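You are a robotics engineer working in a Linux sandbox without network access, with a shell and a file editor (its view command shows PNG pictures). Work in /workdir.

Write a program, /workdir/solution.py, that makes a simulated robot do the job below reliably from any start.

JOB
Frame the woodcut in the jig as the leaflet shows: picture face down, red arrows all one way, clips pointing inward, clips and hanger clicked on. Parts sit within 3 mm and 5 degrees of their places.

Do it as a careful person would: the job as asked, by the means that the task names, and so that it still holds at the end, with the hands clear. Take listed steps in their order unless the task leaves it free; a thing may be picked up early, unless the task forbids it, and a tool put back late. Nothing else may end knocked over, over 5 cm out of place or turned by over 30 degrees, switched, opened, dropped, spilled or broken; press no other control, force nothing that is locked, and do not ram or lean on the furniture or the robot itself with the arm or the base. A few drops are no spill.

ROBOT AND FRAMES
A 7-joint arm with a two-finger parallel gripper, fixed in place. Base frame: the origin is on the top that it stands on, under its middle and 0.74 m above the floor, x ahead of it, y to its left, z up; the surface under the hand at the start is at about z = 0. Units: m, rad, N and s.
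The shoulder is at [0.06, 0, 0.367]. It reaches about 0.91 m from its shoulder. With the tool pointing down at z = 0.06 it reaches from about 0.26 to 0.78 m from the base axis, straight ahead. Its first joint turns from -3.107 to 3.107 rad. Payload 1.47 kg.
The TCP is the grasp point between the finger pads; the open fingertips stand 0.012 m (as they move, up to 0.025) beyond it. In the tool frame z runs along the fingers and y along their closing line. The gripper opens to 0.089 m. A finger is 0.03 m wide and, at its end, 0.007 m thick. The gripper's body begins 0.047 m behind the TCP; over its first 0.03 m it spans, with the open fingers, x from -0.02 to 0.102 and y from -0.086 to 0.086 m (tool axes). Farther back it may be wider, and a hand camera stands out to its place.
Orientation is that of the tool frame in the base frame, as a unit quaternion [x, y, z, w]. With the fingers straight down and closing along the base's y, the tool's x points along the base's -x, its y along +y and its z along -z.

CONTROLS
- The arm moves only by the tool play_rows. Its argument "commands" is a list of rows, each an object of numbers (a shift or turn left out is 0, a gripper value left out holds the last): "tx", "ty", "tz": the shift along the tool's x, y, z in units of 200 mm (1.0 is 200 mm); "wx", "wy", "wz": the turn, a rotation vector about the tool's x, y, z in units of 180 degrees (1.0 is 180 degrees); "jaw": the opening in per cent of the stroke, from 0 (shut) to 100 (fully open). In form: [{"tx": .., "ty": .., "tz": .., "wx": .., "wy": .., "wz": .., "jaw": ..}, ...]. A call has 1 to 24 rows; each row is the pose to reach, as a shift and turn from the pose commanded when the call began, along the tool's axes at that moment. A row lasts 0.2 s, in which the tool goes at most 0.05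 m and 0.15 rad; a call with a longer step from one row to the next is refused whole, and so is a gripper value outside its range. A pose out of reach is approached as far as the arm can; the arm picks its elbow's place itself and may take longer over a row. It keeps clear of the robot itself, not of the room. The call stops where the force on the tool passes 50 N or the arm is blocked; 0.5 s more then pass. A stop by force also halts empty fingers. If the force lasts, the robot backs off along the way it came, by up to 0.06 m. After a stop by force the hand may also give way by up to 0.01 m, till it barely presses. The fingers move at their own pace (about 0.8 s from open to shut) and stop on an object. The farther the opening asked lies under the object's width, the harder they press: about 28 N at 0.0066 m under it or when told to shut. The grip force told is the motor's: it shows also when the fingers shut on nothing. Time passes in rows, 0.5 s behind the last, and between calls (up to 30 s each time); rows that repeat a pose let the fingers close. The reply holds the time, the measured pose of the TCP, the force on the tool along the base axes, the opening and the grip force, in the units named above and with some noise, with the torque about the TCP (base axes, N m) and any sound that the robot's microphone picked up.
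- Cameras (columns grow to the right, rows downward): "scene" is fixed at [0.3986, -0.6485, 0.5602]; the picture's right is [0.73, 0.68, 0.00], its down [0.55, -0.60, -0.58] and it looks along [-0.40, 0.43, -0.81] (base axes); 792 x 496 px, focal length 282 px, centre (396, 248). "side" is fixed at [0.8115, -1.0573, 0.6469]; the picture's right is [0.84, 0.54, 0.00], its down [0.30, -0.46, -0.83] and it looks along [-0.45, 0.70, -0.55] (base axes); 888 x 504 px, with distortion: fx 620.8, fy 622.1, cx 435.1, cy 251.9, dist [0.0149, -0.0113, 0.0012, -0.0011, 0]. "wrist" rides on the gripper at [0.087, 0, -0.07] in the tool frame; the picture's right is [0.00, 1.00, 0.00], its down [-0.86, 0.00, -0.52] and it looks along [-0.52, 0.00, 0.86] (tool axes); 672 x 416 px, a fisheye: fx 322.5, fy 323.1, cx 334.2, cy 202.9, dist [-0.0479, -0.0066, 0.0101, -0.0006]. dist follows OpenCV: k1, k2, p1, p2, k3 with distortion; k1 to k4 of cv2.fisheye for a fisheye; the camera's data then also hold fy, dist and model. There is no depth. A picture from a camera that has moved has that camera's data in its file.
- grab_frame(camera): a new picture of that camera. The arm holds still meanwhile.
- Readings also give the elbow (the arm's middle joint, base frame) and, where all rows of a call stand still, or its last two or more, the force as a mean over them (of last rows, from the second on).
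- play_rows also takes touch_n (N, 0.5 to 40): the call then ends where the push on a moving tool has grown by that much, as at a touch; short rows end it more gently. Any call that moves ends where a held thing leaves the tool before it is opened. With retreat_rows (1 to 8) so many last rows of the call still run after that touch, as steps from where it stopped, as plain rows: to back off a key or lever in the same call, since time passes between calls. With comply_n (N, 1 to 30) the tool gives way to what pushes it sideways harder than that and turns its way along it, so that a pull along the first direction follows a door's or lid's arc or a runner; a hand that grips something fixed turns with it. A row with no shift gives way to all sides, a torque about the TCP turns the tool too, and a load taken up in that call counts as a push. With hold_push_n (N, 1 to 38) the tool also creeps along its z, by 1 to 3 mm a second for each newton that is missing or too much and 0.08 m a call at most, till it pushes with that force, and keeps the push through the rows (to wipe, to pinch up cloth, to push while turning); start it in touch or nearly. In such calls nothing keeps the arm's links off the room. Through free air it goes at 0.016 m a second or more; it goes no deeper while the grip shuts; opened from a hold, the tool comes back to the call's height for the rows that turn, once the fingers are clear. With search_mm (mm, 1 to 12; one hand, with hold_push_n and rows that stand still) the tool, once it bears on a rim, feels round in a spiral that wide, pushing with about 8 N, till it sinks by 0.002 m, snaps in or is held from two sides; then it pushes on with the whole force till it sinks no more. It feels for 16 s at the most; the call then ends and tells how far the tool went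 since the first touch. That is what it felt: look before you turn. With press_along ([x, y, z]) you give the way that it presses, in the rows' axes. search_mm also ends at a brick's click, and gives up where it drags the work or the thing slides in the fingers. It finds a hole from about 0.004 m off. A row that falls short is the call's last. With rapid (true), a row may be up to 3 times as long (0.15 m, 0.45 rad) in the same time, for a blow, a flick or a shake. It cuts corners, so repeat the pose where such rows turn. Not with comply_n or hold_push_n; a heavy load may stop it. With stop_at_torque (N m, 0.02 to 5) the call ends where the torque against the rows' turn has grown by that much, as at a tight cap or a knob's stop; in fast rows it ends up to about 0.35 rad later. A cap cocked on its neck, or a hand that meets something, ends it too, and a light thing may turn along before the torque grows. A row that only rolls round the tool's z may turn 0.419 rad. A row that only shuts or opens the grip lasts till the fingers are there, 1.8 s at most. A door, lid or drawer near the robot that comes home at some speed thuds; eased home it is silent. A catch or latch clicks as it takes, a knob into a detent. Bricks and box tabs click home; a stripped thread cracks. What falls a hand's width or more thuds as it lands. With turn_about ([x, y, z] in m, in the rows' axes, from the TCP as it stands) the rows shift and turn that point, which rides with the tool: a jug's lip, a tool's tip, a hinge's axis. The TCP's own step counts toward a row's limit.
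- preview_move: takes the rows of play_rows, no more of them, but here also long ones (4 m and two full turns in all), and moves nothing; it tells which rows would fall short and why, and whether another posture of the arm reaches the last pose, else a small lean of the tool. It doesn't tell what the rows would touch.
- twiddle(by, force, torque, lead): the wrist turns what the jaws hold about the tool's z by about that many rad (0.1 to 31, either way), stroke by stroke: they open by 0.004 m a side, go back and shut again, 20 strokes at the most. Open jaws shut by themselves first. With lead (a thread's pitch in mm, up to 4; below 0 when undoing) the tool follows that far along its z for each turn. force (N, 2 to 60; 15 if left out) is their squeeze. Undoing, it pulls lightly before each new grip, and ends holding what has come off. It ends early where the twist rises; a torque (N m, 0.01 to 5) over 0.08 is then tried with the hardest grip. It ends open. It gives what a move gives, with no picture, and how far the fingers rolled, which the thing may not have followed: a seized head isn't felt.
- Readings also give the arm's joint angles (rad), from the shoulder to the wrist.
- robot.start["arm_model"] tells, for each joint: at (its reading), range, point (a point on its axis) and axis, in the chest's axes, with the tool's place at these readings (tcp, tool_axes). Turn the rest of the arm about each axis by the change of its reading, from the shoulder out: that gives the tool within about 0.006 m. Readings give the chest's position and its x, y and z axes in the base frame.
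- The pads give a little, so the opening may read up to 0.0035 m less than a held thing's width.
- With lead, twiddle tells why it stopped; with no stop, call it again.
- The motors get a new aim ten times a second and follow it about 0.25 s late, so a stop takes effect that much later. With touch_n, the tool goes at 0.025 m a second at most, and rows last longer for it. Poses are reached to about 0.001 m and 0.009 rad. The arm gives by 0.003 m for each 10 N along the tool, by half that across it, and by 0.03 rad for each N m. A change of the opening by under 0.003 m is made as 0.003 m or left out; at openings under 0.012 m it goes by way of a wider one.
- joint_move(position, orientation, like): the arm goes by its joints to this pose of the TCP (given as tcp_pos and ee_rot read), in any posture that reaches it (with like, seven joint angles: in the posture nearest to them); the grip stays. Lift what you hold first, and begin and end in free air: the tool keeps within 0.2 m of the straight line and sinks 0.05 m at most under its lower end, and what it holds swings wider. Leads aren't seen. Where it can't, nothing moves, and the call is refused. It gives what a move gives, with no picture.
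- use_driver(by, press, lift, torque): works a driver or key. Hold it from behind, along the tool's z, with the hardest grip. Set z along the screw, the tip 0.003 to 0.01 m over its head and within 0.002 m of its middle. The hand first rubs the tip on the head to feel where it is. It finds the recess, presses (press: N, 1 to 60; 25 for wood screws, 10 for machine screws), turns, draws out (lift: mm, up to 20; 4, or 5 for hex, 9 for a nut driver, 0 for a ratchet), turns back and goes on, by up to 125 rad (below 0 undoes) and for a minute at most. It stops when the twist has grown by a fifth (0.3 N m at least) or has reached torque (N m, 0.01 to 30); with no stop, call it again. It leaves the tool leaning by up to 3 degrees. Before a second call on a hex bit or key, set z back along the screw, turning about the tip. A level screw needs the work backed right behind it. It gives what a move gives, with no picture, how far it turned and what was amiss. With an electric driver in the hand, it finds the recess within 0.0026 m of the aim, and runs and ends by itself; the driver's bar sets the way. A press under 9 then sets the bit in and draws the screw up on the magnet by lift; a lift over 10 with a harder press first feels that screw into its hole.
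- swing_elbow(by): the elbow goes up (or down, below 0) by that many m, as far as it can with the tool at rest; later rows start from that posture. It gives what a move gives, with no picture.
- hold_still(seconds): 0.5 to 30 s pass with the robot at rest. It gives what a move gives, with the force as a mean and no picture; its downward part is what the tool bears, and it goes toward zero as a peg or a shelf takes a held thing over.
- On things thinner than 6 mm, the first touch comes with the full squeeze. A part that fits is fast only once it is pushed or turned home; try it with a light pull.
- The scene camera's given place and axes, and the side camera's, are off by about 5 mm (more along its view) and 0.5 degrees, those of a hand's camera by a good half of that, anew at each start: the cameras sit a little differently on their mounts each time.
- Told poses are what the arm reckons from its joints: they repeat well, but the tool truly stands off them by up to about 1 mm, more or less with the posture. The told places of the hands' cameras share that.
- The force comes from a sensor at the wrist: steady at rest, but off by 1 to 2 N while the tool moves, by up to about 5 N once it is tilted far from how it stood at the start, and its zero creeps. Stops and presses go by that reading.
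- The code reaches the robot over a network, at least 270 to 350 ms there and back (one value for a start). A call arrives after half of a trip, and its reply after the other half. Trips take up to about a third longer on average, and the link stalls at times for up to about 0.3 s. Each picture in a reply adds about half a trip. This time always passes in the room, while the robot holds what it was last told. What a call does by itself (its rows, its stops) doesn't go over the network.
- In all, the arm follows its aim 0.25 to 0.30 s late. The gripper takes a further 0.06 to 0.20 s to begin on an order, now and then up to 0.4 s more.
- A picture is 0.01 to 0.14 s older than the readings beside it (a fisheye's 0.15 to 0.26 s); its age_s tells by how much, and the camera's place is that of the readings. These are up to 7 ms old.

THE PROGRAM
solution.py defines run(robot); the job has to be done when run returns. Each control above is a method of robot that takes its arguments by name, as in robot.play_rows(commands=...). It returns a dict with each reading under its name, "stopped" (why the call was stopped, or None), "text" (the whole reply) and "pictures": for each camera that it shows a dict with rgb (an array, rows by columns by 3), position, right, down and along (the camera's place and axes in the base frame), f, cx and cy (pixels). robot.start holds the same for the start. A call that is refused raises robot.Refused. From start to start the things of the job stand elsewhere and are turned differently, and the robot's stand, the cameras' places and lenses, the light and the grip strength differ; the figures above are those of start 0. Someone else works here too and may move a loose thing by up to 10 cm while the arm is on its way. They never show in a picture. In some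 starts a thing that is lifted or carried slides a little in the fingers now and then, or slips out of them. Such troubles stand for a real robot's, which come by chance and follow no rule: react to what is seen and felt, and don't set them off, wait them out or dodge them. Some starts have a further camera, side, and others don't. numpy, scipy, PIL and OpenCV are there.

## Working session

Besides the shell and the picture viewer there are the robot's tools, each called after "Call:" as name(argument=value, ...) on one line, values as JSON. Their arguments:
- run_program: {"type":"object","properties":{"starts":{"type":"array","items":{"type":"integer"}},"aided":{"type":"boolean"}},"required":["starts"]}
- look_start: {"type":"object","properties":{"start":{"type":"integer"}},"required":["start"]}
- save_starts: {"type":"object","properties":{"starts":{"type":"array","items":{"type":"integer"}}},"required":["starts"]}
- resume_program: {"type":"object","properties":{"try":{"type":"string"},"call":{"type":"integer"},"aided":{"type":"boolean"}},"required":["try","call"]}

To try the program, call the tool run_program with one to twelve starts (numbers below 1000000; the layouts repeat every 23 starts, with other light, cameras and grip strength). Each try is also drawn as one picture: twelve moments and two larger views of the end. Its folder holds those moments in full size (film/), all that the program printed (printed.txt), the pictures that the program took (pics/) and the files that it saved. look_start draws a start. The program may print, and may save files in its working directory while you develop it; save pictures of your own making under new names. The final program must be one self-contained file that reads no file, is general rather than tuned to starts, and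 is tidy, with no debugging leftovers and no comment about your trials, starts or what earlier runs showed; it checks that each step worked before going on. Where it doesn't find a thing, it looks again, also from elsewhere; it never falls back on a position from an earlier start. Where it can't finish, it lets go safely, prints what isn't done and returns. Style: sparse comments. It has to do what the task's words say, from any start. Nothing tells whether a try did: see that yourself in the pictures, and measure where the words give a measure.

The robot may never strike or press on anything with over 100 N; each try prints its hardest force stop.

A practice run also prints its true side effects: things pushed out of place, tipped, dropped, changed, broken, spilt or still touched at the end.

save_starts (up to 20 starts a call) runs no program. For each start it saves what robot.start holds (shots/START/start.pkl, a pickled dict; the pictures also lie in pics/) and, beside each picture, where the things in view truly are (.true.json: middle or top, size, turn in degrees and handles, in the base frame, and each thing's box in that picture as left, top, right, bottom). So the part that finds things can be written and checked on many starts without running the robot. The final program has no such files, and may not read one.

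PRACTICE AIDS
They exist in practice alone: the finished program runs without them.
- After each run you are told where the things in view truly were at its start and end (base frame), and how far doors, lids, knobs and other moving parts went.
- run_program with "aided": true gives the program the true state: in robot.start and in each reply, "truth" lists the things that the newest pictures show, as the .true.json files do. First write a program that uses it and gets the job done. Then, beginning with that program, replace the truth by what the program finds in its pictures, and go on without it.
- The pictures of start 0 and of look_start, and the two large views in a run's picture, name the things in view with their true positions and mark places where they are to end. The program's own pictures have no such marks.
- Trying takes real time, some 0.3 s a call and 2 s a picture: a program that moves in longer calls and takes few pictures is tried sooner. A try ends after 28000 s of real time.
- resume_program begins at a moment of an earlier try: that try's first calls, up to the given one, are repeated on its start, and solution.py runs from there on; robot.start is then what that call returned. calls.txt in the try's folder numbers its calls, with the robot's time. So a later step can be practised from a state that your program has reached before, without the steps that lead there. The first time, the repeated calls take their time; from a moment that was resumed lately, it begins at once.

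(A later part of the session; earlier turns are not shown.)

```bash
cd /workdir; ls; wc -l src/*.py; cat src/a_geometry.py src/b_shapes.py
```

```text
dev
pics
runs
shots
solution.py
src
start0
v
  114 src/a_geometry.py
  116 src/b_shapes.py
  181 src/c_vision.py
  134 src/d_arm.py
  117 src/e_finding.py
  210 src/f_room.py
  254 src/g_looking.py
  268 src/h_gripping.py
  170 src/i_job.py
 1564 total
"""Frames the woodcut in the jig, following the leaflet's steps."""
from functools import cached_property

import cv2
import numpy as np
from numpy.linalg import inv, norm
from scipy import ndimage, sparse
from scipy.sparse.csgraph import dijkstra
from scipy.spatial.transform import Rotation

MM = 0.001
DEG = np.pi / 180


class Trouble(Exception):
    """A step can't be completed."""


class Slipped(Trouble):
    """The held part has left the hand."""


# Geometry

def pose(x=0.0, y=0.0, z=0.0, yaw=0.0):
    c, s = np.cos(yaw), np.sin(yaw)
    return np.array([[c, -s, 0, x], [s, c, 0, y], [0, 0, 1, z], [0, 0, 0, 1.0]])


def shift(x=0.0, y=0.0, z=0.0, yaw=0.0):
    """A pose given in millimetres and degrees."""
    return pose(x * MM, y * MM, z * MM, yaw * DEG)


def screw(v):
    T = np.eye(4)
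    T[:3, :3] = cv2.Rodrigues(np.array(v[3:], float))[0]
    T[:3, 3] = v[:3]
    return T


def unscrew(T):
    return np.r_[T[:3, 3], Rotation.from_matrix(T[:3, :3]).as_rotvec()]


def roll(degrees):
    return screw([0, 0, 0, degrees * DEG, 0, 0])


def pitch(degrees):
    return screw([0, 0, 0, 0, degrees * DEG, 0])


def hand(tilt=0.0):
    """Fingers down and closing along y, the camera on the -x side; a tilt leans the tips toward +x."""
    return pitch(180 - tilt)


def lifted(T, mm):
    return shift(z=mm) @ T


def moved(T, v):
    """T shifted along the base axes and turned about them, round its own origin."""
    U = screw([0, 0, 0, *v[3:]]) @ T
    U[:3, 3] = T[:3, 3] + v[:3]
    return U


def turned(T, degrees):
    return moved(T, [0, 0, 0, 0, 0, degrees * DEG])


def apply(T, points):
    return np.asarray(points, float) @ T[:3, :3].T + T[:3, 3]


def heading(T):
    return np.arctan2(-T[0, 1], T[1, 1])


def wrap(angle, period=2 * np.pi):
    return (angle + period / 2) % period - period / 2


def apart(A, B):
    return norm(A[:2, 3] - B[:2, 3])


def between(A, B, step, turn=0.13):
    """Poses on the straight way from A to B."""
    d = unscrew(inv(A) @ B)
    n = int(max(norm(d[:3]) / step, norm(d[3:]) / turn)) + 1
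    return [A @ screw(d * (k + 1) / n) for k in range(n)]


def box(x0, x1, y0, y1):
    return np.array([(x0, y0), (x1, y0), (x1, y1), (x0, y1)], float)


def disc(x, y, r, n=18):
    a = np.arange(n) * 2 * np.pi / n
    return np.c_[x + r * np.cos(a), y + r * np.sin(a)]


def grid(*axes):
    return np.stack(np.meshgrid(*axes, indexing='ij'), -1).reshape(-1, len(axes))


def in_polygon(polygon, p):
    a, b = polygon, np.roll(polygon, -1, 0)
    x, y = p[..., 0, None], p[..., 1, None]
    left = x < a[:, 0] + (y - a[:, 1]) * (b[:, 0] - a[:, 0]) / (b[:, 1] - a[:, 1] + 1e-15)
    return (((a[:, 1] > y) != (b[:, 1] > y)) & left).sum(-1) % 2 == 1


# The parts

class Shape:
    """A body of upright prisms (outline, bottom, top[, foot outline]; in mm) and printed marks."""

    def __init__(self, prisms, marks=(), step=2.0, seams=False):
        self.prisms = [(p[0] * MM, p[1] * MM, p[2] * MM) for p in prisms]
        self.corners = np.vstack([np.c_[o, np.full(len(o), z)] for o, *zs in self.prisms for z in zs])
        self.radius = norm(self.corners[:, :2], axis=1).max()
        self.middle = (self.corners.min(0) + self.corners.max(0)) / 2
        self.small = self.radius < 25 * MM
        lines, sides, plain = [], [], np.zeros(4)
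        for outline, z0, z1, *foot in prisms:
            foot = foot[0] if foot else outline
            for k, a in enumerate(outline):
                n = (k + 1) % len(outline)
                u, v = outline[n] - a, a - outline[k - 1]
                u, v = u / norm(u), v / norm(v)
                lines += [((*a, z1), (*outline[n], z1)), ((*foot[k], z0), (*foot[n], z0)),
                          ((*foot[k], z0), (*a, z1))]
                sides += [plain, plain, np.r_[u, v] * (u @ v > 0.85)]
        for outline, z in marks:
            lines += [((*a, z), (*b, z)) for a, b in zip(outline, np.roll(outline, -1, 0))]
            sides += [np.full(4, np.nan)] * len(outline)
        lines = np.array(lines) * MM
        d = lines[:, 1] - lines[:, 0]
        counts = np.maximum(1, norm(d, axis=1) // (step * MM)).astype(int)
        i = np.repeat(np.arange(len(lines)), counts)
        points = lines[i, 0] + d[i] * np.concatenate([(np.arange(k) + 0.5) / k for k in counts])[:, None]
        tangents, sides = (d / norm(d, axis=1)[:, None])[i], np.array(sides)[i]
        u = np.where(np.abs(tangents[:, 2:]) > 0.5, [1.0, 0, 0], [0, 0, 1.0])
        ring = disc(0, 0, 0.1 * MM, 32)[1::2] @ np.stack([u, np.cross(tangents, u)], 1)
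        filled = self.contains(points[:, None] + ring).sum(1)
        keep = (filled < 16) & ((filled != 8) | np.any(sides != 0, 1) | seams)
        self.points, self.tangents, self.sides = points[keep], tangents[keep], np.nan_to_num(sides[keep])

    def contains(self, p):
        return np.any([(p[..., 2] > z0) & (p[..., 2] < z1) & in_polygon(o, p) for o, z0, z1 in self.prisms], 0)

    def hides(self, points, eye):
        d = eye - points
        points = points + d * (0.3 * MM / norm(d, axis=1))[:, None]
        hidden = np.zeros(len(points), bool)
        for outline, z0, z1 in self.prisms:
            near, far = np.sort(np.clip(([[z0], [z1]] - points[:, 2]) / (d[:, 2] + 1e-12), 0, 1), 0)
            k = np.flatnonzero((far > near) & ~hidden)
            p, e = points[k, :2] + d[k, :2] * near[k, None], d[k, None, :2] * (far - near)[k, None, None]
            g, w = np.roll(outline, -1, 0) - outline, outline - p[:, None]
            det = e[..., 0] * g[:, 1] - e[..., 1] * g[:, 0] + 1e-18
            s = (w[..., 0] * g[:, 1] - w[..., 1] * g[:, 0]) / det
            t = (w[..., 0] * e[..., 1] - w[..., 1] * e[..., 0]) / det
            hidden[k] = ((s > 0) & (s < 1) & (t >= 0) & (t <= 1)).any(1) | in_polygon(outline, p)
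        return hidden

    def seen_from(self, eye):
        d, s = eye - self.points, self.sides
        on_limb = (s[:, 0] * d[:, 1] - s[:, 1] * d[:, 0]) * (s[:, 2] * d[:, 1] - s[:, 3] * d[:, 0]) <= 0
        return on_limb & ~self.hides(self.points, eye)


def jig_shape():
    prisms = [(box(-124.5, 124.5, -79.5, 79.5), -9, 0)]
    marks = [(np.array([(-8, 61), (8, 61), (0, 77)]), 0)]
    for side in grid([1, -1], [1, -1]):
        prisms += [(box(99.3, 109.5, 24.5, 64.5) * side, 0, 9, box(97.5, 109.5, 24.5, 64.5) * side),
                   (box(69.5, 97.5, 54.3, 64.5) * side, 0, 9, box(69.5, 97.5, 52.5, 64.5) * side)]
        marks.append((disc(117, 72, 3.9, 12) * side, 0.2))
    return Shape(prisms, marks, 3, seams=True)


def rail_shape(half):
    """The origin lies under the pin and y points into the frame."""
    def mirrored(points):
        return np.vstack([points, np.array(points)[::-1] * [-1, 1]])

    pocket = np.array([half - POCKET, POCKET - 11])
    along, into = np.array([-1, 1]) / 2 ** 0.5, np.array([-1, -1]) / 2 ** 0.5
    top = [(half, -11), pocket - 3.1 * along, pocket - 5.05 * along + 8.5 * into,
           pocket + 5.05 * along + 8.5 * into, pocket + 3.1 * along, (half - 22, 11)]
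    return Shape([(mirrored([(half, -11), (half - 28, 17)]), 0, 9.5),
                  (mirrored([(half, -11), (half - 22, 11)]), 0, 5),
                  (mirrored(top), 5, 22), (disc(0, 0, 1.9, 12), 22, 29)], step=1.5)


def hanger_shape():
    teeth = [(x, -5.4 if k % 2 else -3.2) for k, x in enumerate(np.linspace(11.2, -11.2, 9))]
    return Shape([(box(-22, 22, -5, 5), 0, 5.5), (np.array([(-11.2, 5), (11.2, 5)] + teeth), 5.5, 9.5)],
                 [(disc(x, 0, 2.2, 12), 5.5) for x in (-16, 16)], 0.9)


POCKET = 13.45
SHEET = box(-74, 74, -29, 29)
JIG = jig_shape()
SHAPES = {
    'long rail': rail_shape(97),
    'short rail': rail_shape(52),
    'key': Shape([(np.array([(8.4, -4.9), (8.4, 4.9), (0, 2.85), (-8.4, 4.9), (-8.4, -4.9), (0, -2.85)]), 0, 17)],
                 step=0.8),
    'pane': Shape([(SHEET, 0, 3)]),
    'mount': Shape([(SHEET, 0, 2.5)], [(box(-60, 60, -17, 17), 2.5)]),
    'card': Shape([(SHEET, 0, 2.5)]),
    'backing': Shape([(SHEET, 0, 3)] + [(disc(x, 8.2, 1.9, 12), 3, 10) for x in (-16, 16)],
                     [(np.array([(-56.5, 6), (-44.5, 6), (-50.5, 18)]), 3)], 1.5),
    'clip': Shape([(disc(0, 0, 6.5, 24), 0, 11), (np.array([(0, -5.3), (19, -2.9), (19, 2.9), (0, 5.3)]), 0, 2.3)],
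                  [(disc(0, 0, 2.4, 12), 11)], 1),
    'hanger': hanger_shape(),
}
FINGER = Shape([(box(-15, 15, 0.4, 6.8), -17, -0.3)], step=0.7)
SHEETS = ('pane', 'mount', 'card', 'backing')
RACK = 12
TIPPED = {'key': [roll(90), pitch(90)],
          'clip': [roll(180)] + [pitch(-90) @ shift(yaw=a) for a in (-100, -60, -20, 20, 60, 100)],
          'hanger': [roll(90), roll(-90), roll(180)],
          'long rail': [roll(90), roll(-115)], 'short rail': [roll(90), roll(-115)]}
```

```bash
cd /workdir; cat src/c_vision.py src/d_arm.py
```

```text
# Pictures

def fingertip(opening):
    """How far the fingertips stand beyond the TCP, in mm, for an opening in mm."""
    return np.sqrt(51.3 ** 2 - (opening / 2 - 10) ** 2) - 25.7


class View:
    """A picture with its camera's lens and pose."""

    def __init__(self, picture, T=None):
        self.rgb = np.asarray(picture['rgb'], np.float32)
        self.f = np.array([picture['f'], picture.get('fy', picture['f'])])
        self.centre = np.array([picture['cx'], picture['cy']])
        self.lens = picture['dist'] if picture.get('model') == 'fisheye' else None
        self.valid = np.zeros(self.rgb.shape[:2], np.uint8)
        self.valid[2:-2, 2:-2] = 1
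        self.T = told_pose(picture) if T is None else T

    def bend(self, angle):
        return np.tan(angle) if self.lens is None else angle * np.polyval([*self.lens[::-1], 1], angle ** 2)

    def image_of(self, c):
        r = np.hypot(c[..., 0], c[..., 1]) + 1e-12
        angle = np.minimum(np.arctan2(r, c[..., 2]), 1.5)
        return c[..., :2] * (self.bend(angle) / r)[..., None] * self.f + self.centre

    def project(self, points):
        return self.image_of(apply(inv(self.T), points))

    def on_plane(self, uv, z):
        p = (np.asarray(uv, float) - self.centre) / self.f
        r = norm(p, axis=-1, keepdims=True) + 1e-12
        angles = np.linspace(0, 1.4, 1400)
        angle = np.interp(r, self.bend(angles), angles)
        ray = np.concatenate([p / r * np.sin(angle), np.cos(angle)], -1) @ self.T[:3, :3].T
        return self.T[:3, 3] + ray * (z - self.T[2, 3]) / np.minimum(ray[..., 2:], -0.05)

    def sample(self, uv, image=None):
        image = self.rgb if image is None else image
        uv = np.asarray(uv, np.float32)
        mode = cv2.INTER_CUBIC if image.dtype == np.float32 else cv2.INTER_NEAREST
        out = cv2.remap(image, uv.reshape(-1, uv.shape[-2], 2), None, mode)
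        return out.reshape(uv.shape[:-1] + image.shape[2:])

    @cached_property
    def edges(self):
        """How strong an edge each pixel shows across twelve directions, from 0 to 1."""
        smooth = cv2.GaussianBlur(22 * np.sqrt(self.rgb + 10), (0, 0), 0.9)
        gy, gx = np.gradient(smooth, axis=(0, 1))
        xx, xy, yy = (gx * gx).mean(2), (gx * gy).mean(2), (gy * gy).mean(2)
        c, s = disc(0, 0, 1, 24)[:12].T.astype(np.float32)[..., None, None]
        across = np.sqrt(np.maximum(c * c * xx + 2 * c * s * xy + s * s * yy, 0))
        across = np.maximum(across - 1.5 * np.roll(across, 6, 0) - 0.5, 0)
        return across / (across + 4) * self.valid

    def outline(self, points):
        return cv2.convexHull(np.round(self.project(points)).astype(np.int32))

    def mask_hand(self, tcp, opening):
        """Rules out the fingers, the gripper's body and the corners outside the lens."""
        y, z = opening / 2, fingertip(opening)
        blocks = [grid([-15, 15], [y, y + 7], [z - 45, z]), grid([-15, 15], [y, y + 12], [z - 45, z - 18]),
                  grid([-19, 19], [y, y + 21], [z - 60, z - 40]),
                  np.r_[grid([-19, 19], [y + 2, y + 42], [z - 62]), grid([-19, 19], [15, 50], [-47])]]
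        hidden = (ndimage.maximum_filter(self.rgb.max(2), 5) < 5).astype(np.uint8)
        for block in blocks:
            for side in (1, -1):
                cv2.fillConvexPoly(hidden, self.outline(apply(tcp, block * [1, side, 1] * MM)), 1)
        hidden[int(self.project(apply(tcp, [0.021, 0, -0.046]))[1]) - 24:] = 1
        self.valid[cv2.dilate(hidden, np.ones((5, 5), np.uint8)) > 0] = 0


def told_pose(picture):
    T = np.eye(4)
    T[:3, :3] = Rotation.from_matrix(np.array([picture[k] for k in ('right', 'down', 'along')], float).T).as_matrix()
    T[:3, 3] = picture['position']
    return T


def model_edges(view, shape, T, others=()):
    """The shape's visible edge points, with their places and normals in the picture.

    T leads from the shape to the camera; others are shapes that may hide it, posed likewise."""
    seen = shape.seen_from(inv(T)[:3, 3])
    points = apply(T, shape.points)
    for other, U in others:
        seen &= ~other.hides(apply(inv(U), points), inv(U)[:3, 3])
    uv = view.image_of(points[seen])
    along = view.image_of(points[seen] + 0.2 * MM * shape.tangents[seen] @ T[:3, :3].T) - uv
    return shape.points[seen], uv, along[:, ::-1] * [1, -1] / (norm(along, axis=1, keepdims=True) + 1e-12)


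def find_edges(view, uv, normals, reach):
    """Offset and strength of the picture's edge along each normal, and whether it could be seen."""
    s = np.arange(-reach - 1, reach + 1.01, 0.5)
    line, along = uv[:, None] + s[:, None] * normals[:, None], normals[:, None, ::-1] * [1, -1]
    profile = sum(view.sample(line + k * along) for k in (-0.8, 0, 0.8)) / 3
    profile = 22 * np.sqrt(np.maximum(profile, 0) + 10)
    slope = norm(profile[:, 2:] - profile[:, :-2], axis=2) / np.sqrt(3)
    inner, s = slope[:, 1:-1], s[2:-2]
    peaks = (inner >= slope[:, :-2]) & (inner >= slope[:, 2:])
    k = np.argmax(peaks * np.minimum(inner, 25) ** 0.7 * np.exp(-0.5 * (s / (0.6 * reach)) ** 2), 1)
    rows = np.arange(len(uv))
    a, b, c = slope[rows, k], slope[rows, k + 1], slope[rows, k + 2]
    clear = view.sample(line, view.valid).min(1) > 0
    offset = s[k] + np.clip(0.25 * (a - c) / np.minimum(a - 2 * b + c, -1e-6), -0.5, 0.5)
    return offset, b * peaks[rows, k] * clear, clear


def fit_edges(items, spread, reaches):
    """Finds the parameters that lay the shapes' edges on those of the pictures.

    Each item is (view, shape, parameters -> pose in the camera, hiding shapes). Also returns
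    the share of the edge points that found a match, for the direction where it is least."""
    spread = np.asarray(spread, float)
    x, free = np.zeros(len(spread)), np.flatnonzero(spread)
    nudges = np.diag(spread)[free] * 1e-3
    for reach in reaches:
        terms = []
        for view, shape, place, others in items:
            points, uv, normals = model_edges(view, shape, place(x), others)
            if len(uv):
                slopes = [((view.image_of(apply(place(x + d), points)) - uv) * normals).sum(1) for d in nudges]
                terms.append((1e3 * np.array(slopes).T, normals, *find_edges(view, uv, normals, reach)))
        if not terms:
            return x, 0.0
        J, normals, offsets, strength, clear = (np.concatenate(column) for column in zip(*terms))
        trust, step = np.clip((strength - 3) / 12, 0, 1), np.zeros(len(free))
        for scale in (0.5, 0.5, 0.3, 0.2, 0.2, 0.2, 0.2):
            w = 4 * trust / (1 + ((offsets - J @ step) / (reach * scale)) ** 2) ** 2
            H = J.T @ (J * w[:, None]) + np.eye(len(free))
            step = np.linalg.solve(H, J.T @ (w * offsets) - x[free] / spread[free])
        x[free] += step * spread[free]
    matched = (np.abs(offsets - J @ step) < 0.7) * np.minimum(2 * trust, 1)
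    facing = (normals @ disc(0, 0, 1, 24)[:12].T) ** 4
    return x, (matched @ facing / np.maximum(clear @ facing + 1, 0.25 * facing.sum(0))).min()


FLAT = (3 * MM, 3 * MM, 0, 0, 0, 5 * DEG)
FREE = (3 * MM, 3 * MM, 3 * MM, 8 * DEG, 8 * DEG, 8 * DEG)


def fit_pose(views, shape, T, spread=FLAT, reaches=(3, 2, 2, 1.5), others=()):
    """Refines the pose of a shape in the base frame; returns it with the share of matched edges."""
    def item(view):
        camera = inv(view.T)
        return view, shape, lambda x: camera @ moved(T, x), [(s, camera @ U) for s, U in others]

    x, match = fit_edges([item(view) for view in views], spread, reaches)
    return moved(T, x), match


def sweep(views, shape, poses, shifts, others=()):
    """Tries each pose with each shift; returns the best of each with its score, best first."""
    found = []
    for T in poses:
        scores = np.zeros(len(shifts))
        for view in views:
            camera, (height, width) = inv(view.T), view.valid.shape
            points, uv, normals = model_edges(view, shape, camera @ T, [(s, camera @ U) for s, U in others])
            if len(uv) > 10:
                some = slice(None, None, 1 + len(uv) // 150)
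                points, uv, normals = apply(T, points[some]), uv[some], normals[some]
                slopes = np.array([view.project(points + step) - uv for step in np.eye(3) * MM]) / MM
                u, v = np.round(uv + np.tensordot(shifts, slopes, 1)).astype(int).T
                way = np.round(np.arctan2(normals[:, 1:], normals[:, :1]) / (15 * DEG)).astype(int) % 12
                scores += view.edges[way, v.clip(0, height - 1), u.clip(0, width - 1)].mean(0)
        found.append((scores.max() / len(views), pose(*shifts[scores.argmax()]) @ T))
    return sorted(found, key=lambda item: -item[0])


def locate(view, shape, T, reach=10, turn=8, others=()):
    """Searches within so many mm and degrees of a pose; returns the best fit and its match."""
    pixel = norm(view.T[:3, 3] - T[:3, 3]) / view.f[0]
    steps = np.linspace(-reach, reach, 2 * int(reach * MM / pixel / 1.3) + 3) * MM
    angles = np.linspace(-turn, turn, 2 * int(turn * DEG * shape.radius / pixel / 2.5) + 3)
    rough = sweep([view], shape, [turned(T, a) for a in angles], grid(steps, steps, [0]), others)
    return max((fit_pose([view], shape, U, others=others) for _, U in rough[:2]), key=lambda fit: fit[1])


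# The arm

STROKE = 88.7


class Chain:
    """The arm's kinematics, for many postures at once."""

    def __init__(self, start):
        model, chest, origin = start['arm_model'], np.array(start['chest axes']).T, start['chest position']
        self.at = np.array(model['at'])
        self.low, self.high = (np.array(model['range']) + [0.1, -0.1]).T
        self.low[3] = 0.72  # the elbow stays a little bent
        self.points = np.array(model['point']) @ chest.T + origin
        axes = np.array(model['axis']) @ chest.T
        self.axes = axes / norm(axes, axis=1, keepdims=True)
        self.cross = np.array([np.cross(np.eye(3), a) for a in self.axes])
        self.tool = np.eye(4)
        self.tool[:3, :3] = Rotation.from_matrix(chest @ np.array(model['tool_axes']).T).as_matrix()
        self.tool[:3, 3] = chest @ model['tcp'] + origin

    def forward(self, q):
        """The tool's pose, and a point on each joint's axis with its direction."""
        d = (np.asarray(q) - self.at)[..., None, None]
        R = np.eye(3) + np.sin(d) * self.cross + (1 - np.cos(d)) * (self.cross @ self.cross)
        G = np.zeros(R.shape[:-2] + (4, 4))
        G[..., :3, :3], G[..., :3, 3], G[..., 3, 3] = R, self.points - (R @ self.points[..., None])[..., 0], 1
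        for k in range(1, 7):
            G[..., k, :, :] = G[..., k - 1, :, :] @ G[..., k, :, :]
        points = (G[..., :3, :3] @ self.points[..., None])[..., 0] + G[..., :3, 3]
        return G[..., 6, :, :] @ self.tool, points, (G[..., :3, :3] @ self.axes[..., None])[..., 0]

    def solve(self, T, q, rounds=30):
        """Joint angles near q for the poses T, and by how much they miss."""
        q = np.array(q, float)
        for _ in range(rounds):
            E, points, axes = self.forward(q)
            turn = Rotation.from_matrix(T[..., :3, :3] @ E[..., :3, :3].swapaxes(-1, -2)).as_rotvec()
            miss = np.concatenate([T[..., :3, 3] - E[..., :3, 3], 0.3 * turn], -1)
            if np.abs(miss).max() < 1e-5:
                break
            ease = np.where((q <= self.low) | (q >= self.high), 0.01, 1) * [1, 1, 0.15, 1, 1, 1, 1]
            J = np.concatenate([np.cross(axes, E[..., None, :3, 3] - points), 0.3 * axes], -1) * ease[..., None]
            step = ease * (J @ np.linalg.solve(J.swapaxes(-1, -2) @ J + 1e-5 * np.eye(6), miss[..., None]))[..., 0]
            q = np.clip(q + step / np.maximum(1, np.abs(step).max(-1, keepdims=True) / 0.4), self.low, self.high)
        return q, norm(miss, axis=-1)

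    def track(self, q, poses):
        """The postures in which the arm goes on from q through the poses, or None if it can't."""
        way = [q]
        for T in poses:
            q, miss = self.solve(T[None], way[-1][None])
            if miss[0] > 1e-3 or abs(q[0, 2]) > 0.7:
                return None
            way.append(q[0])
        return np.array(way)

    def postures(self, T):
        """Postures with the elbow up that reach a pose."""
        wrist = apply(T, [0, 0, -0.247]) - self.points[0]
        seeds = [[np.arctan2(wrist[1], wrist[0]), 0.5, 0, 2, 0, 0.65, spin] for spin in (-2, 0, 2)]
        q, miss = self.solve(np.tile(T, (3, 1, 1)), seeds)
        return q[miss < 3e-4]


class Arm:
    """Moves the hand and keeps track of the pose last commanded, which rows are counted from."""

    def __init__(self, robot):
        self.robot, self.state, self.heard = robot, robot.start, ''
        self.chain = Chain(robot.start)
        self.aim = self.tcp

    @property
    def tcp(self):
        T = pose(*self.state['tcp_pos'])
        T[:3, :3] = Rotation.from_quat(self.state['ee_rot']).as_matrix()
        return T

    @property
    def opening(self):
        return self.state['opening'] / MM

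    @property
    def joints(self):
        return np.array(self.state['joint angles'])

    @property
    def force(self):
        return np.array(self.state['contact_force'])

    def follow(self, poses, step=20, opening=None, **options):
        """Goes through the poses in steps of so many mm; returns why it stopped early, if it did."""
        path = [T for A, B in zip([self.aim, *poses], poses) for T in between(A, B, step * MM)]
        for first in range(0, len(path), 22):
            part = path[first:first + 22]
            steps = [unscrew(inv(self.aim) @ T) / [0.2, 0.2, 0.2, np.pi, np.pi, np.pi] for T in part]
            rows = [dict(zip(('tx', 'ty', 'tz', 'wx', 'wy', 'wz'), step.tolist())) for step in steps]
            if opening is not None:
                rows[0]['jaw'] = float(np.clip(100 * opening / STROKE, 0, 100))
            self.state = self.robot.play_rows(commands=rows, **options)
            self.heard += str(self.state.get('heard') or '')
            if 'hold_push_n' in options or 'comply_n' in options:
                self.aim = self.tcp @ pose(*(-self.force @ self.tcp[:3, :3] * [0.15, 0.15, 0.3] * MM))
            elif 'left the tool' in (self.state['stopped'] or ''):
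                self.aim = self.tcp
                raise Slipped('the part has slipped out')
            elif self.state['stopped']:
                ends = [self.aim @ screw(-5 * unscrew(inv(self.aim) @ part[0])), self.aim] + part
                way = [T for A, B in zip(ends, ends[1:]) for T in between(A, B, 0.1 * MM, 0.002)]
                self.aim = min(way, key=lambda T: norm(unscrew(inv(T) @ self.tcp) * [1, 1, 1, 0.1, 0.1, 0.1]))
            else:
                self.aim = part[-1]
            if self.state['stopped']:
                return self.state['stopped']
        return None

    def move(self, T, step=20, opening=None, **options):
        return self.follow([T], step, opening, **options)

    def jaws(self, opening):
        self.move(self.aim, opening=opening)

    def rest(self):
        self.state = self.robot.hold_still(seconds=0.5)

    def swing(self, T, q):
        quaternion = Rotation.from_matrix(T[:3, :3]).as_quat()
        self.state = self.robot.joint_move(position=T[:3, 3].tolist(), orientation=quaternion.tolist(), like=q.tolist())
        self.aim = self.tcp if self.state['stopped'] else T
        if self.state['stopped']:
            raise (Slipped if 'left the tool' in self.state['stopped'] else Trouble)('the arm was stopped on its way')
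```

```bash
cd /workdir; cat src/e_finding.py src/f_room.py
```

```text
# Finding things

def tones(rgb):
    """Lightness, redness (red over green) and yellowness (green over blue), as logarithms."""
    r, g, b = np.moveaxis(np.log(np.maximum(rgb, 0) + 8), -1, 0)
    return np.stack([(r + g + b) / 3, r - g, g - b], -1)


def ramp(x, low, high):
    return np.clip((x - low) / (high - low), 0, 1)


def likeness(kind, tone):
    """How much each cell of a plan looks like the stuff of a part; tones are relative to the table's."""
    light, red, yellow = np.moveaxis(tone, -1, 0)
    around = cv2.medianBlur(np.uint8(255 * ramp(light, -2, 1)), 25) / 85 - 2
    plain = ramp(np.abs(red) + np.abs(yellow), 0.2, 0.1)
    cream = ramp(yellow, 0.02, 0.06) * ramp(yellow, 0.3, 0.2) * ramp(red, 0.14, 0.1)
    if kind == 'jig':
        return ramp(yellow, 0.07, 0.17) * (yellow > red) * (light > -0.3)
    if 'rail' in kind:
        return ramp(red, 0.08, 0.18) * ramp(red - yellow, -0.06, 0) * ramp(light, 0, -0.15)
    return {'key': cream * ramp(light - around, 0.03, 0.18),
            'clip': ramp(yellow - 1.8 * np.abs(red), 0.04, 0.2),
            'backing': ramp(yellow, 0.24, 0.32) * ramp(red, 0.1, 0.17),
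            'mount': ramp(red, -0.05, -0.13),
            'card': np.maximum(cream * ramp(light, -0.1, 0.1), ramp(red - yellow, 0.02, 0.1) * ramp(light, -0.7, -0.4)),
            'pane': ramp(light, -0.2, 0.3) * ramp(red, -0.1, -0.04) * ramp(red, 0.25, 0.15),
            'hanger': plain * ramp(np.abs(light - around), 0.05, 0.3)}[kind]


def patches(view, kind, half, centre, span, inside):
    """Where a rectangle of that half size stands out in the part's colours: (score, pose), best first."""
    cell = span / 150
    steps = np.arange(-150, 151) * cell
    points = (grid(steps, steps, [0]) + centre).reshape(301, 301, 3)
    uv = view.project(points)
    seen = (view.sample(uv, view.valid) > 0) & inside(points) & (np.hypot(steps, steps[:, None]) < span)
    if seen.sum() < 1000:
        return []
    tone = tones(view.sample(uv))
    tone = (tone - np.median(tone[seen], 0)) * seen[..., None]
    evidence = likeness(kind, tone)
    evidence = np.where(seen, evidence, np.median(evidence[seen])).astype(np.float32)
    rim_width = max(15 * MM, 4 * cell)
    n = int((norm(half) + 1.4 * rim_width) / cell)
    offsets = grid(np.arange(-n, n + 1), np.arange(-n, n + 1), [0]) * cell
    yaws, scores = np.arange(0, np.pi, min(0.6, 6 * MM / half[0])), []
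    for yaw in yaws:
        beyond = (np.abs(apply(pose(yaw=-yaw), offsets)[:, :2]) - half).max(1).reshape(2 * n + 1, -1)
        body, rim = beyond < 0, (beyond > 4 * MM) & (beyond < rim_width)
        scores.append(cv2.filter2D(evidence, -1, np.float32(body / body.sum() - rim / rim.sum())))
    best, turn = np.max(scores, 0) * seen, np.argmax(scores, 0)
    peaks = np.argwhere((best > 0.1) & (best == ndimage.maximum_filter(best, 1 + int(25 * MM / cell))))
    return sorted(((best[i, j], pose(*points[i, j, :2], 0, yaws[turn[i, j]])) for i, j in peaks), key=lambda p: -p[0])


def arrow_contrast(view, jig):
    """How much redder the jig is at its arrow than across from it."""
    cells = grid(np.arange(-12, 13, 2), np.arange(56, 78, 2), [0]) * MM
    here, across = (tones(view.sample(view.project(apply(jig @ shift(yaw=a), cells))))[:, 1] for a in (0, 180))
    return np.percentile(here, 93) - np.percentile(across, 93)


def find_jig(view):
    """The pose of the large pale board, turned by its red arrow, or None."""
    found = patches(view, 'jig', np.array([124, 79]) * MM, [0, 0, 9 * MM], 0.83, lambda points: True)
    if not found or found[0][0] < 0.6:
        return None
    T = lifted(found[0][1], 9)
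    contrast = arrow_contrast(view, T)
    return T @ shift(yaw=180 * (contrast < 0)) if abs(contrast) > 0.12 else None


def red_print(view, T):
    """The share of a sheet that is printed red, and on which side of its long axis that lies."""
    cells = grid(np.arange(-68, 69, 1.5), np.arange(-25.5, 26, 1.5), [2.5]) * MM
    uv = view.project(apply(T, cells))
    seen, tone = view.sample(uv, view.valid) > 0, tones(view.sample(uv))
    red = seen & (tone[:, 1] - tone[:, 2] > 0.35)
    return red.sum() / (seen.sum() + 1), np.sign(cells[red, 1].sum())


def suspects(view, kind, level, inside):
    shape = SHAPES[kind]
    centre = [*view.T[:2, 3], level + 1.4 * shape.middle[2]]
    return patches(view, kind, np.ptp(shape.corners, axis=0)[:2] / 2, centre, 1.3 * view.T[2, 3], inside)[:6]


def strike_out(view, known):
    """Takes the edges of known things, given as (shape, pose), out of a picture's edge map."""
    camera, free = inv(view.T), np.ones(view.valid.shape, np.uint8)
    known = [(shape, camera @ T) for shape, T in known]
    for shape, T in known:
        near = [(s, U) for s, U in known if U is not T and norm((U - T)[:3, 3]) < s.radius + shape.radius]
        _, uv, normals = model_edges(view, shape, T, near)
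        along = normals[:, ::-1] * [3, -3]
        cv2.polylines(free, np.stack([uv - along, uv + along], 1).round().astype(np.int32), False, 0, 4)
    view.edges = view.edges * free


def detect(view, kind, inside):
    """All places where a picture may show a part of that kind: (certainty, pose)."""
    shape, found = SHAPES[kind], []
    levels = (RACK, 0) if kind in SHEETS else (0,)
    for score, T in suspects(view, kind, levels[0] * MM, inside):
        score = 0.55 if kind == 'pane' else score
        if score > 0.3:
            turns = range(0, 360, 15) if shape.small else [a + b for a in (0, 180) for b in range(-4, 5, 2)]
            poses = [T @ shift(0, 0, z, a) @ pose(*-shape.middle[:2]) for a in turns for z in levels]
            steps = np.arange(-7, 8) * view.T[2, 3] / 230
            for _, U in sweep([view], shape, poses, grid(steps, steps, [0]))[:3]:
                U, match = fit_pose([view], shape, U)
                found.append((match * score, U))
    return found


# Free space

def block(x0, x1, y0, y1, z0, z1):
    """A box given in mm, as the map that takes the cube of corners +-1 onto it."""
    half = np.abs([x1 - x0, y1 - y0, z1 - z0]) * MM / 2
    return shift((x0 + x1) / 2, (y0 + y1) / 2, (z0 + z1) / 2) @ np.diag([*half, 1])


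def blocks_of(shape):
    return np.array([block(*np.r_[np.c_[o.min(0), o.max(0)].ravel(), z0, z1] / MM) for o, z0, z1 in shape.prisms])


def hand_blocks(opening):
    y, z = opening / 2, fingertip(opening)
    finger = [(-15, 15, y, y + 8, z - 14, z), (-15, 15, y, y + 13, z - 38, z - 14),
              (-20, 20, y, y + 22, z - 58, z - 38), (-21, 21, 10, y + 44, -62, z - 58)]
    body = [(-24, 24, -55, 55, -100, -43), (-41, 41, -55, 55, -190, -100), (-58, -24, -28, 28, -118, -72),
            (20, 110, -28, 28, -105, -52)]
    return np.array([shift(yaw=a) @ block(*b) for b in finger for a in (0, 180)] + [block(*b) for b in body])


def gaps(A, B):
    """Lower bounds on the distances between pairs of boxes."""
    edges = np.concatenate([A[:, :3, :3], B[:, :3, :3]], 2)
    faces = (edges / norm(edges, axis=1, keepdims=True)).swapaxes(1, 2)
    axes = np.concatenate([faces, np.cross(faces[:, :3, None], faces[:, None, 3:]).reshape(-1, 9, 3)], 1)
    gap, size = np.abs(axes @ (A - B)[:, :3, 3:])[..., 0] - np.abs(axes @ edges).sum(2), norm(axes, axis=2)
    return np.where(size > 0.01, gap / np.maximum(size, 0.01), -1).max(1)


def distances(moving, fixed, far):
    """For each row of moving boxes, the distance to the nearest fixed one in mm, up to far."""
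    extents = np.abs(moving[..., None, :3, :3]).sum(-1) + np.abs(fixed[:, :3, :3]).sum(-1)
    i, j, k = np.nonzero((np.abs(moving[..., None, :3, 3] - fixed[:, :3, 3]) - extents).max(-1) < far * MM)
    least = np.full(len(moving), float(far))
    np.minimum.at(least, i, gaps(moving[i, j], fixed[k]) / MM)
    return least


CUBE = grid([-1, 1], [-1, 1], [-1, 1])
TABLE = block(-2000, 2000, -2000, 2000, -200, 0)
STAND = [block(-144, 144, -133, 222, 76, 106), block(-110, -50, 140, 200, 0, 900)]
COLUMN = block(-10, 130, -70, 70, 100, 450)
SLATS = {kind: np.array([block(35 * k, 44.5 * k, -half, half, -RACK, 0) for k in (1, -1)])
         for kind, half in (('mount', 127), ('backing', 37))}
LEAFLET = shift(0, 190, -9) @ roll(60) @ block(-214, 214, -5, 312, -160, 3)


class Thing:
    def __init__(self, kind, T):
        self.kind, self.T, self.shape = kind, T, SHAPES[kind]
        self.fitted = self.face_up = False

    @property
    def racked(self):
        return self.T[2, 3] > RACK * MM / 2

    @property
    def tilt(self):
        return np.arccos(np.clip(self.T[2, 2], -1, 1)) / DEG

    @property
    def blocks(self):
        return self.T @ blocks_of(self.shape)


class Mover(Arm):
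    """Takes the hand, and what it holds, round everything that is known to stand on the table."""

    def __init__(self, robot):
        super().__init__(robot)
        self.furniture, self.things, self.held, self.hold = [], [], None, None

    def follow(self, poses, step=20, opening=None, **options):
        stopped = super().follow(poses, step, opening, **options)
        self.check_held()
        return stopped

    def check_held(self):
        if self.held is not None and self.opening < 2:
            raise Slipped('the part has slipped out')

    def go(self, poses, step=20):
        if self.follow(list(poses), step):
            raise Trouble('the arm was stopped on its way')

    def obstacles(self, but=None):
        parts = [b for thing in self.things if thing not in (self.held, but) for b in thing.blocks]
        return np.array([TABLE, *STAND, *self.furniture, *parts])

    def load(self, opening, hold):
        return hand_blocks(opening) if hold is None else np.r_[hand_blocks(opening), hold @ blocks_of(self.held.shape)]

    def hand_room(self, poses, opening, hold=None, but=None):
        """The hand's distance from everything, in mm; with hold, that of the held thing too."""
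        return distances(np.array(poses)[:, None] @ self.load(opening, hold), np.r_[self.obstacles(but), [COLUMN]], 30)

    def arm_room(self, q):
        """The same for the forearm and wrist, taken as a row of balls."""
        joints = self.chain.forward(q)[1]
        elbow, wrist, flange = joints[:, 3], joints[:, 5], joints[:, 6]
        balls = np.tile(block(-1, 1, -1, 1, -1, 1), (len(q), 8, 1, 1))
        balls[..., :3, 3] = np.stack([*np.linspace(elbow, wrist, 6), (wrist + flange) / 2, flange], 1)
        return distances(balls, self.obstacles(), 100) - 66

    def posture(self, poses):
        """The best posture at the first pose from which the arm can go on through the others."""
        def strain(q):
            near_limits = np.clip(0.4 - np.minimum(q - self.chain.low, self.chain.high - q), 0, None)[[0, 4, 5, 6]]
            return abs(q[2]) + 0.2 * abs(q[4]) + 2 * near_limits.sum() + 0.03 * norm(q - self.joints)

        for q in sorted(self.chain.postures(poses[0]), key=strain):
            way = self.chain.track(q, poses)
            if way is not None and self.arm_room(way).min() > 5:
                return q, strain(q)
        return None, np.inf

    def raised(self, q, height):
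        T = self.chain.forward(q)[0]
        T[2, 3] = max(T[2, 3], height * MM)
        return self.chain.solve(T[None], q[None], 12)[0][0]

    def is_free(self, a, b):
        """Whether the way between two postures keeps a margin, which may be less near its ends."""
        q = np.linspace(a, b, 4 + int(np.abs(b - a) @ [40, 40, 20, 30, 15, 15, 8]))
        poses = self.chain.forward(q)[0]
        room = np.minimum(self.hand_room(poses, self.opening, self.hold), self.arm_room(q))
        away = norm(poses[:, None, :3, 3] - poses[[0, -1], :3, 3], axis=2) / MM
        needed = np.minimum(22, (room[[0, -1]] - 1 + 0.3 * np.maximum(away - 100, 0)).min(1))
        heights = (poses[:, None] @ self.load(self.opening, self.hold))[..., 2, :]
        lowest = (heights[..., 3] - np.abs(heights[..., :3]).sum(2)).min(1) / MM
        return np.all(room >= needed) and lowest.min() > min(45, lowest[0] - 1, lowest[-1] - 1)

    def travel(self, T, q=None):
        """Goes through free air to a pose, rising as far as it takes."""
        q = self.posture([T])[0] if q is None else q
        if q is None:
            raise Trouble('a pose is out of reach')
        for height in (0, 110, 160, 220, 290, 360, 440):
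            stops = [self.joints, self.raised(self.joints, height), self.raised(q, height), q]
            legs = [(a, b) for a, b in zip(stops, stops[1:]) if np.abs(a - b).max() > 0.003]
            if all(self.is_free(a, b) for a, b in legs):
                break
        else:
            raise Trouble('there is no free way')
        while legs:
            a, b = legs.pop(0)
            A, middle, B = self.chain.forward([a, (a + b) / 2, b])[0]
            bulge = (middle - (A + B) / 2)[:3, 3]
            if norm(bulge) > 0.09 or middle[2, 3] < min(A[2, 3], B[2, 3]) - 0.02:
                legs[:0] = [(a, (a + b) / 2), ((a + b) / 2, b)]
                continue
            try:
                self.swing(B if legs else T, b)
            except self.robot.Refused:
                self.go([*self.chain.forward(np.linspace(a, b, 20))[0][1:-1], B if legs else T])

    def relief(self, cell):
        """A plan of how high things stand, with the base's axis in its middle."""
        n = int(1 / cell)
        plan = np.zeros((2 * n + 1, 2 * n + 1), np.float32)
        for points in sorted((apply(B, CUBE) for B in self.obstacles()[1:]), key=lambda p: p[:, 2].max()):
            cv2.fillConvexPoly(plan, cv2.convexHull(np.int32(np.round(points[:, 1::-1] / cell) + n)), points[:, 2].max())
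        return plan

    def route(self, start, end, radius):
        """A short way across the table that keeps off the things on it and within easy reach."""
        cell = 10 * MM
        plan = self.relief(cell)
        n = len(plan)
        points = (grid(np.arange(n), np.arange(n)) - n // 2) * cell
        from_things, from_walls = (ndimage.distance_transform_edt(plan < z).ravel() * cell for z in (0.001, 0.07))
        reach = norm(points - self.chain.points[0, :2], axis=1)
        cost = (1 + 8 * ramp(from_things, radius + 0.025, radius) + 12 * (from_things == 0)
                + 30 * ramp(from_walls, 0.13, 0) ** 2 + 30 * ramp(np.abs(reach - 0.47), 0.2, 0.3))
        steps = [(i * n + j, np.hypot(i, j)) for i in range(3) for j in range(-2, 3) if np.gcd(i, j) == 1 and i * n + j > 0]
        graph = sparse.diags([length * (cost[k:] + cost[:-k]) for k, length in steps], [k for k, _ in steps]).tocsr()
        first, last = (norm(points - p, axis=1).argmin() for p in (start, end))
        before, nodes = dijkstra(graph, False, last, True)[1], [first]
        while nodes[-1] != last:
            nodes.append(before[nodes[-1]])
        corners = np.array([start, *points[nodes[1:-1]], end])
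        along = np.r_[0, np.cumsum(norm(np.diff(corners, axis=0), axis=1))]
        even = np.linspace(0, along[-1], max(12, int(along[-1] / (9 * MM))))
        return np.c_[np.interp(even, along, corners[:, 0]), np.interp(even, along, corners[:, 1])]

    def carry(self, way):
        """Takes the held part to the start of a way: slowly, low and, where it can, over bare table."""
        middle = self.hold @ pose(*self.held.shape.middle)
        A, B = self.aim @ middle, way[0] @ middle
        route = self.route(A[:2, 3], B[:2, 3], min(self.held.shape.radius, 35 * MM))
        ends = self.hand_room([self.aim, way[0]], self.opening, self.hold)
        needed = np.minimum(10, (ends - 0.5 + 200 * norm(route[:, None] - route[[0, -1]], axis=2)).min(1))
        levels = np.arange(0, 200, 4) * MM
        spin = wrap(heading(way[0]) - heading(self.aim))
        for spin in (spin, spin - 2 * np.pi * np.sign(spin)):
            lean = unscrew(pose(yaw=-spin) @ B @ inv(A))[3:]
            poses = np.array([pose(*p, 0, u * spin) @ screw([0, 0, 0, *u * lean]) @ pose(*-A[:3, 3]) @ self.aim
                              for p, u in zip(route, ramp(np.linspace(0, 1, len(route)), 0.15, 0.8))])
            free = np.array([self.hand_room(pose(z=z) @ poses, self.opening, self.hold) >= needed for z in levels])
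            poses[:, 2, 3] += ndimage.maximum_filter1d(levels[free.argmax(0)], 5)
            path = [*poses[:-1:2], poses[-1], way[0]]
            dense = [T for U, V in zip([self.aim, *path], path) for T in between(U, V, 8 * MM)]
            postures = self.chain.track(self.joints, dense[::2] + way)
            if (postures is not None and self.arm_room(postures).min() > 5
                    and self.hand_room(dense, self.opening, self.hold).min() > min(4, ends.min() - 1)):
                return self.go(path)
        self.travel(way[0], self.posture(way)[0])
```

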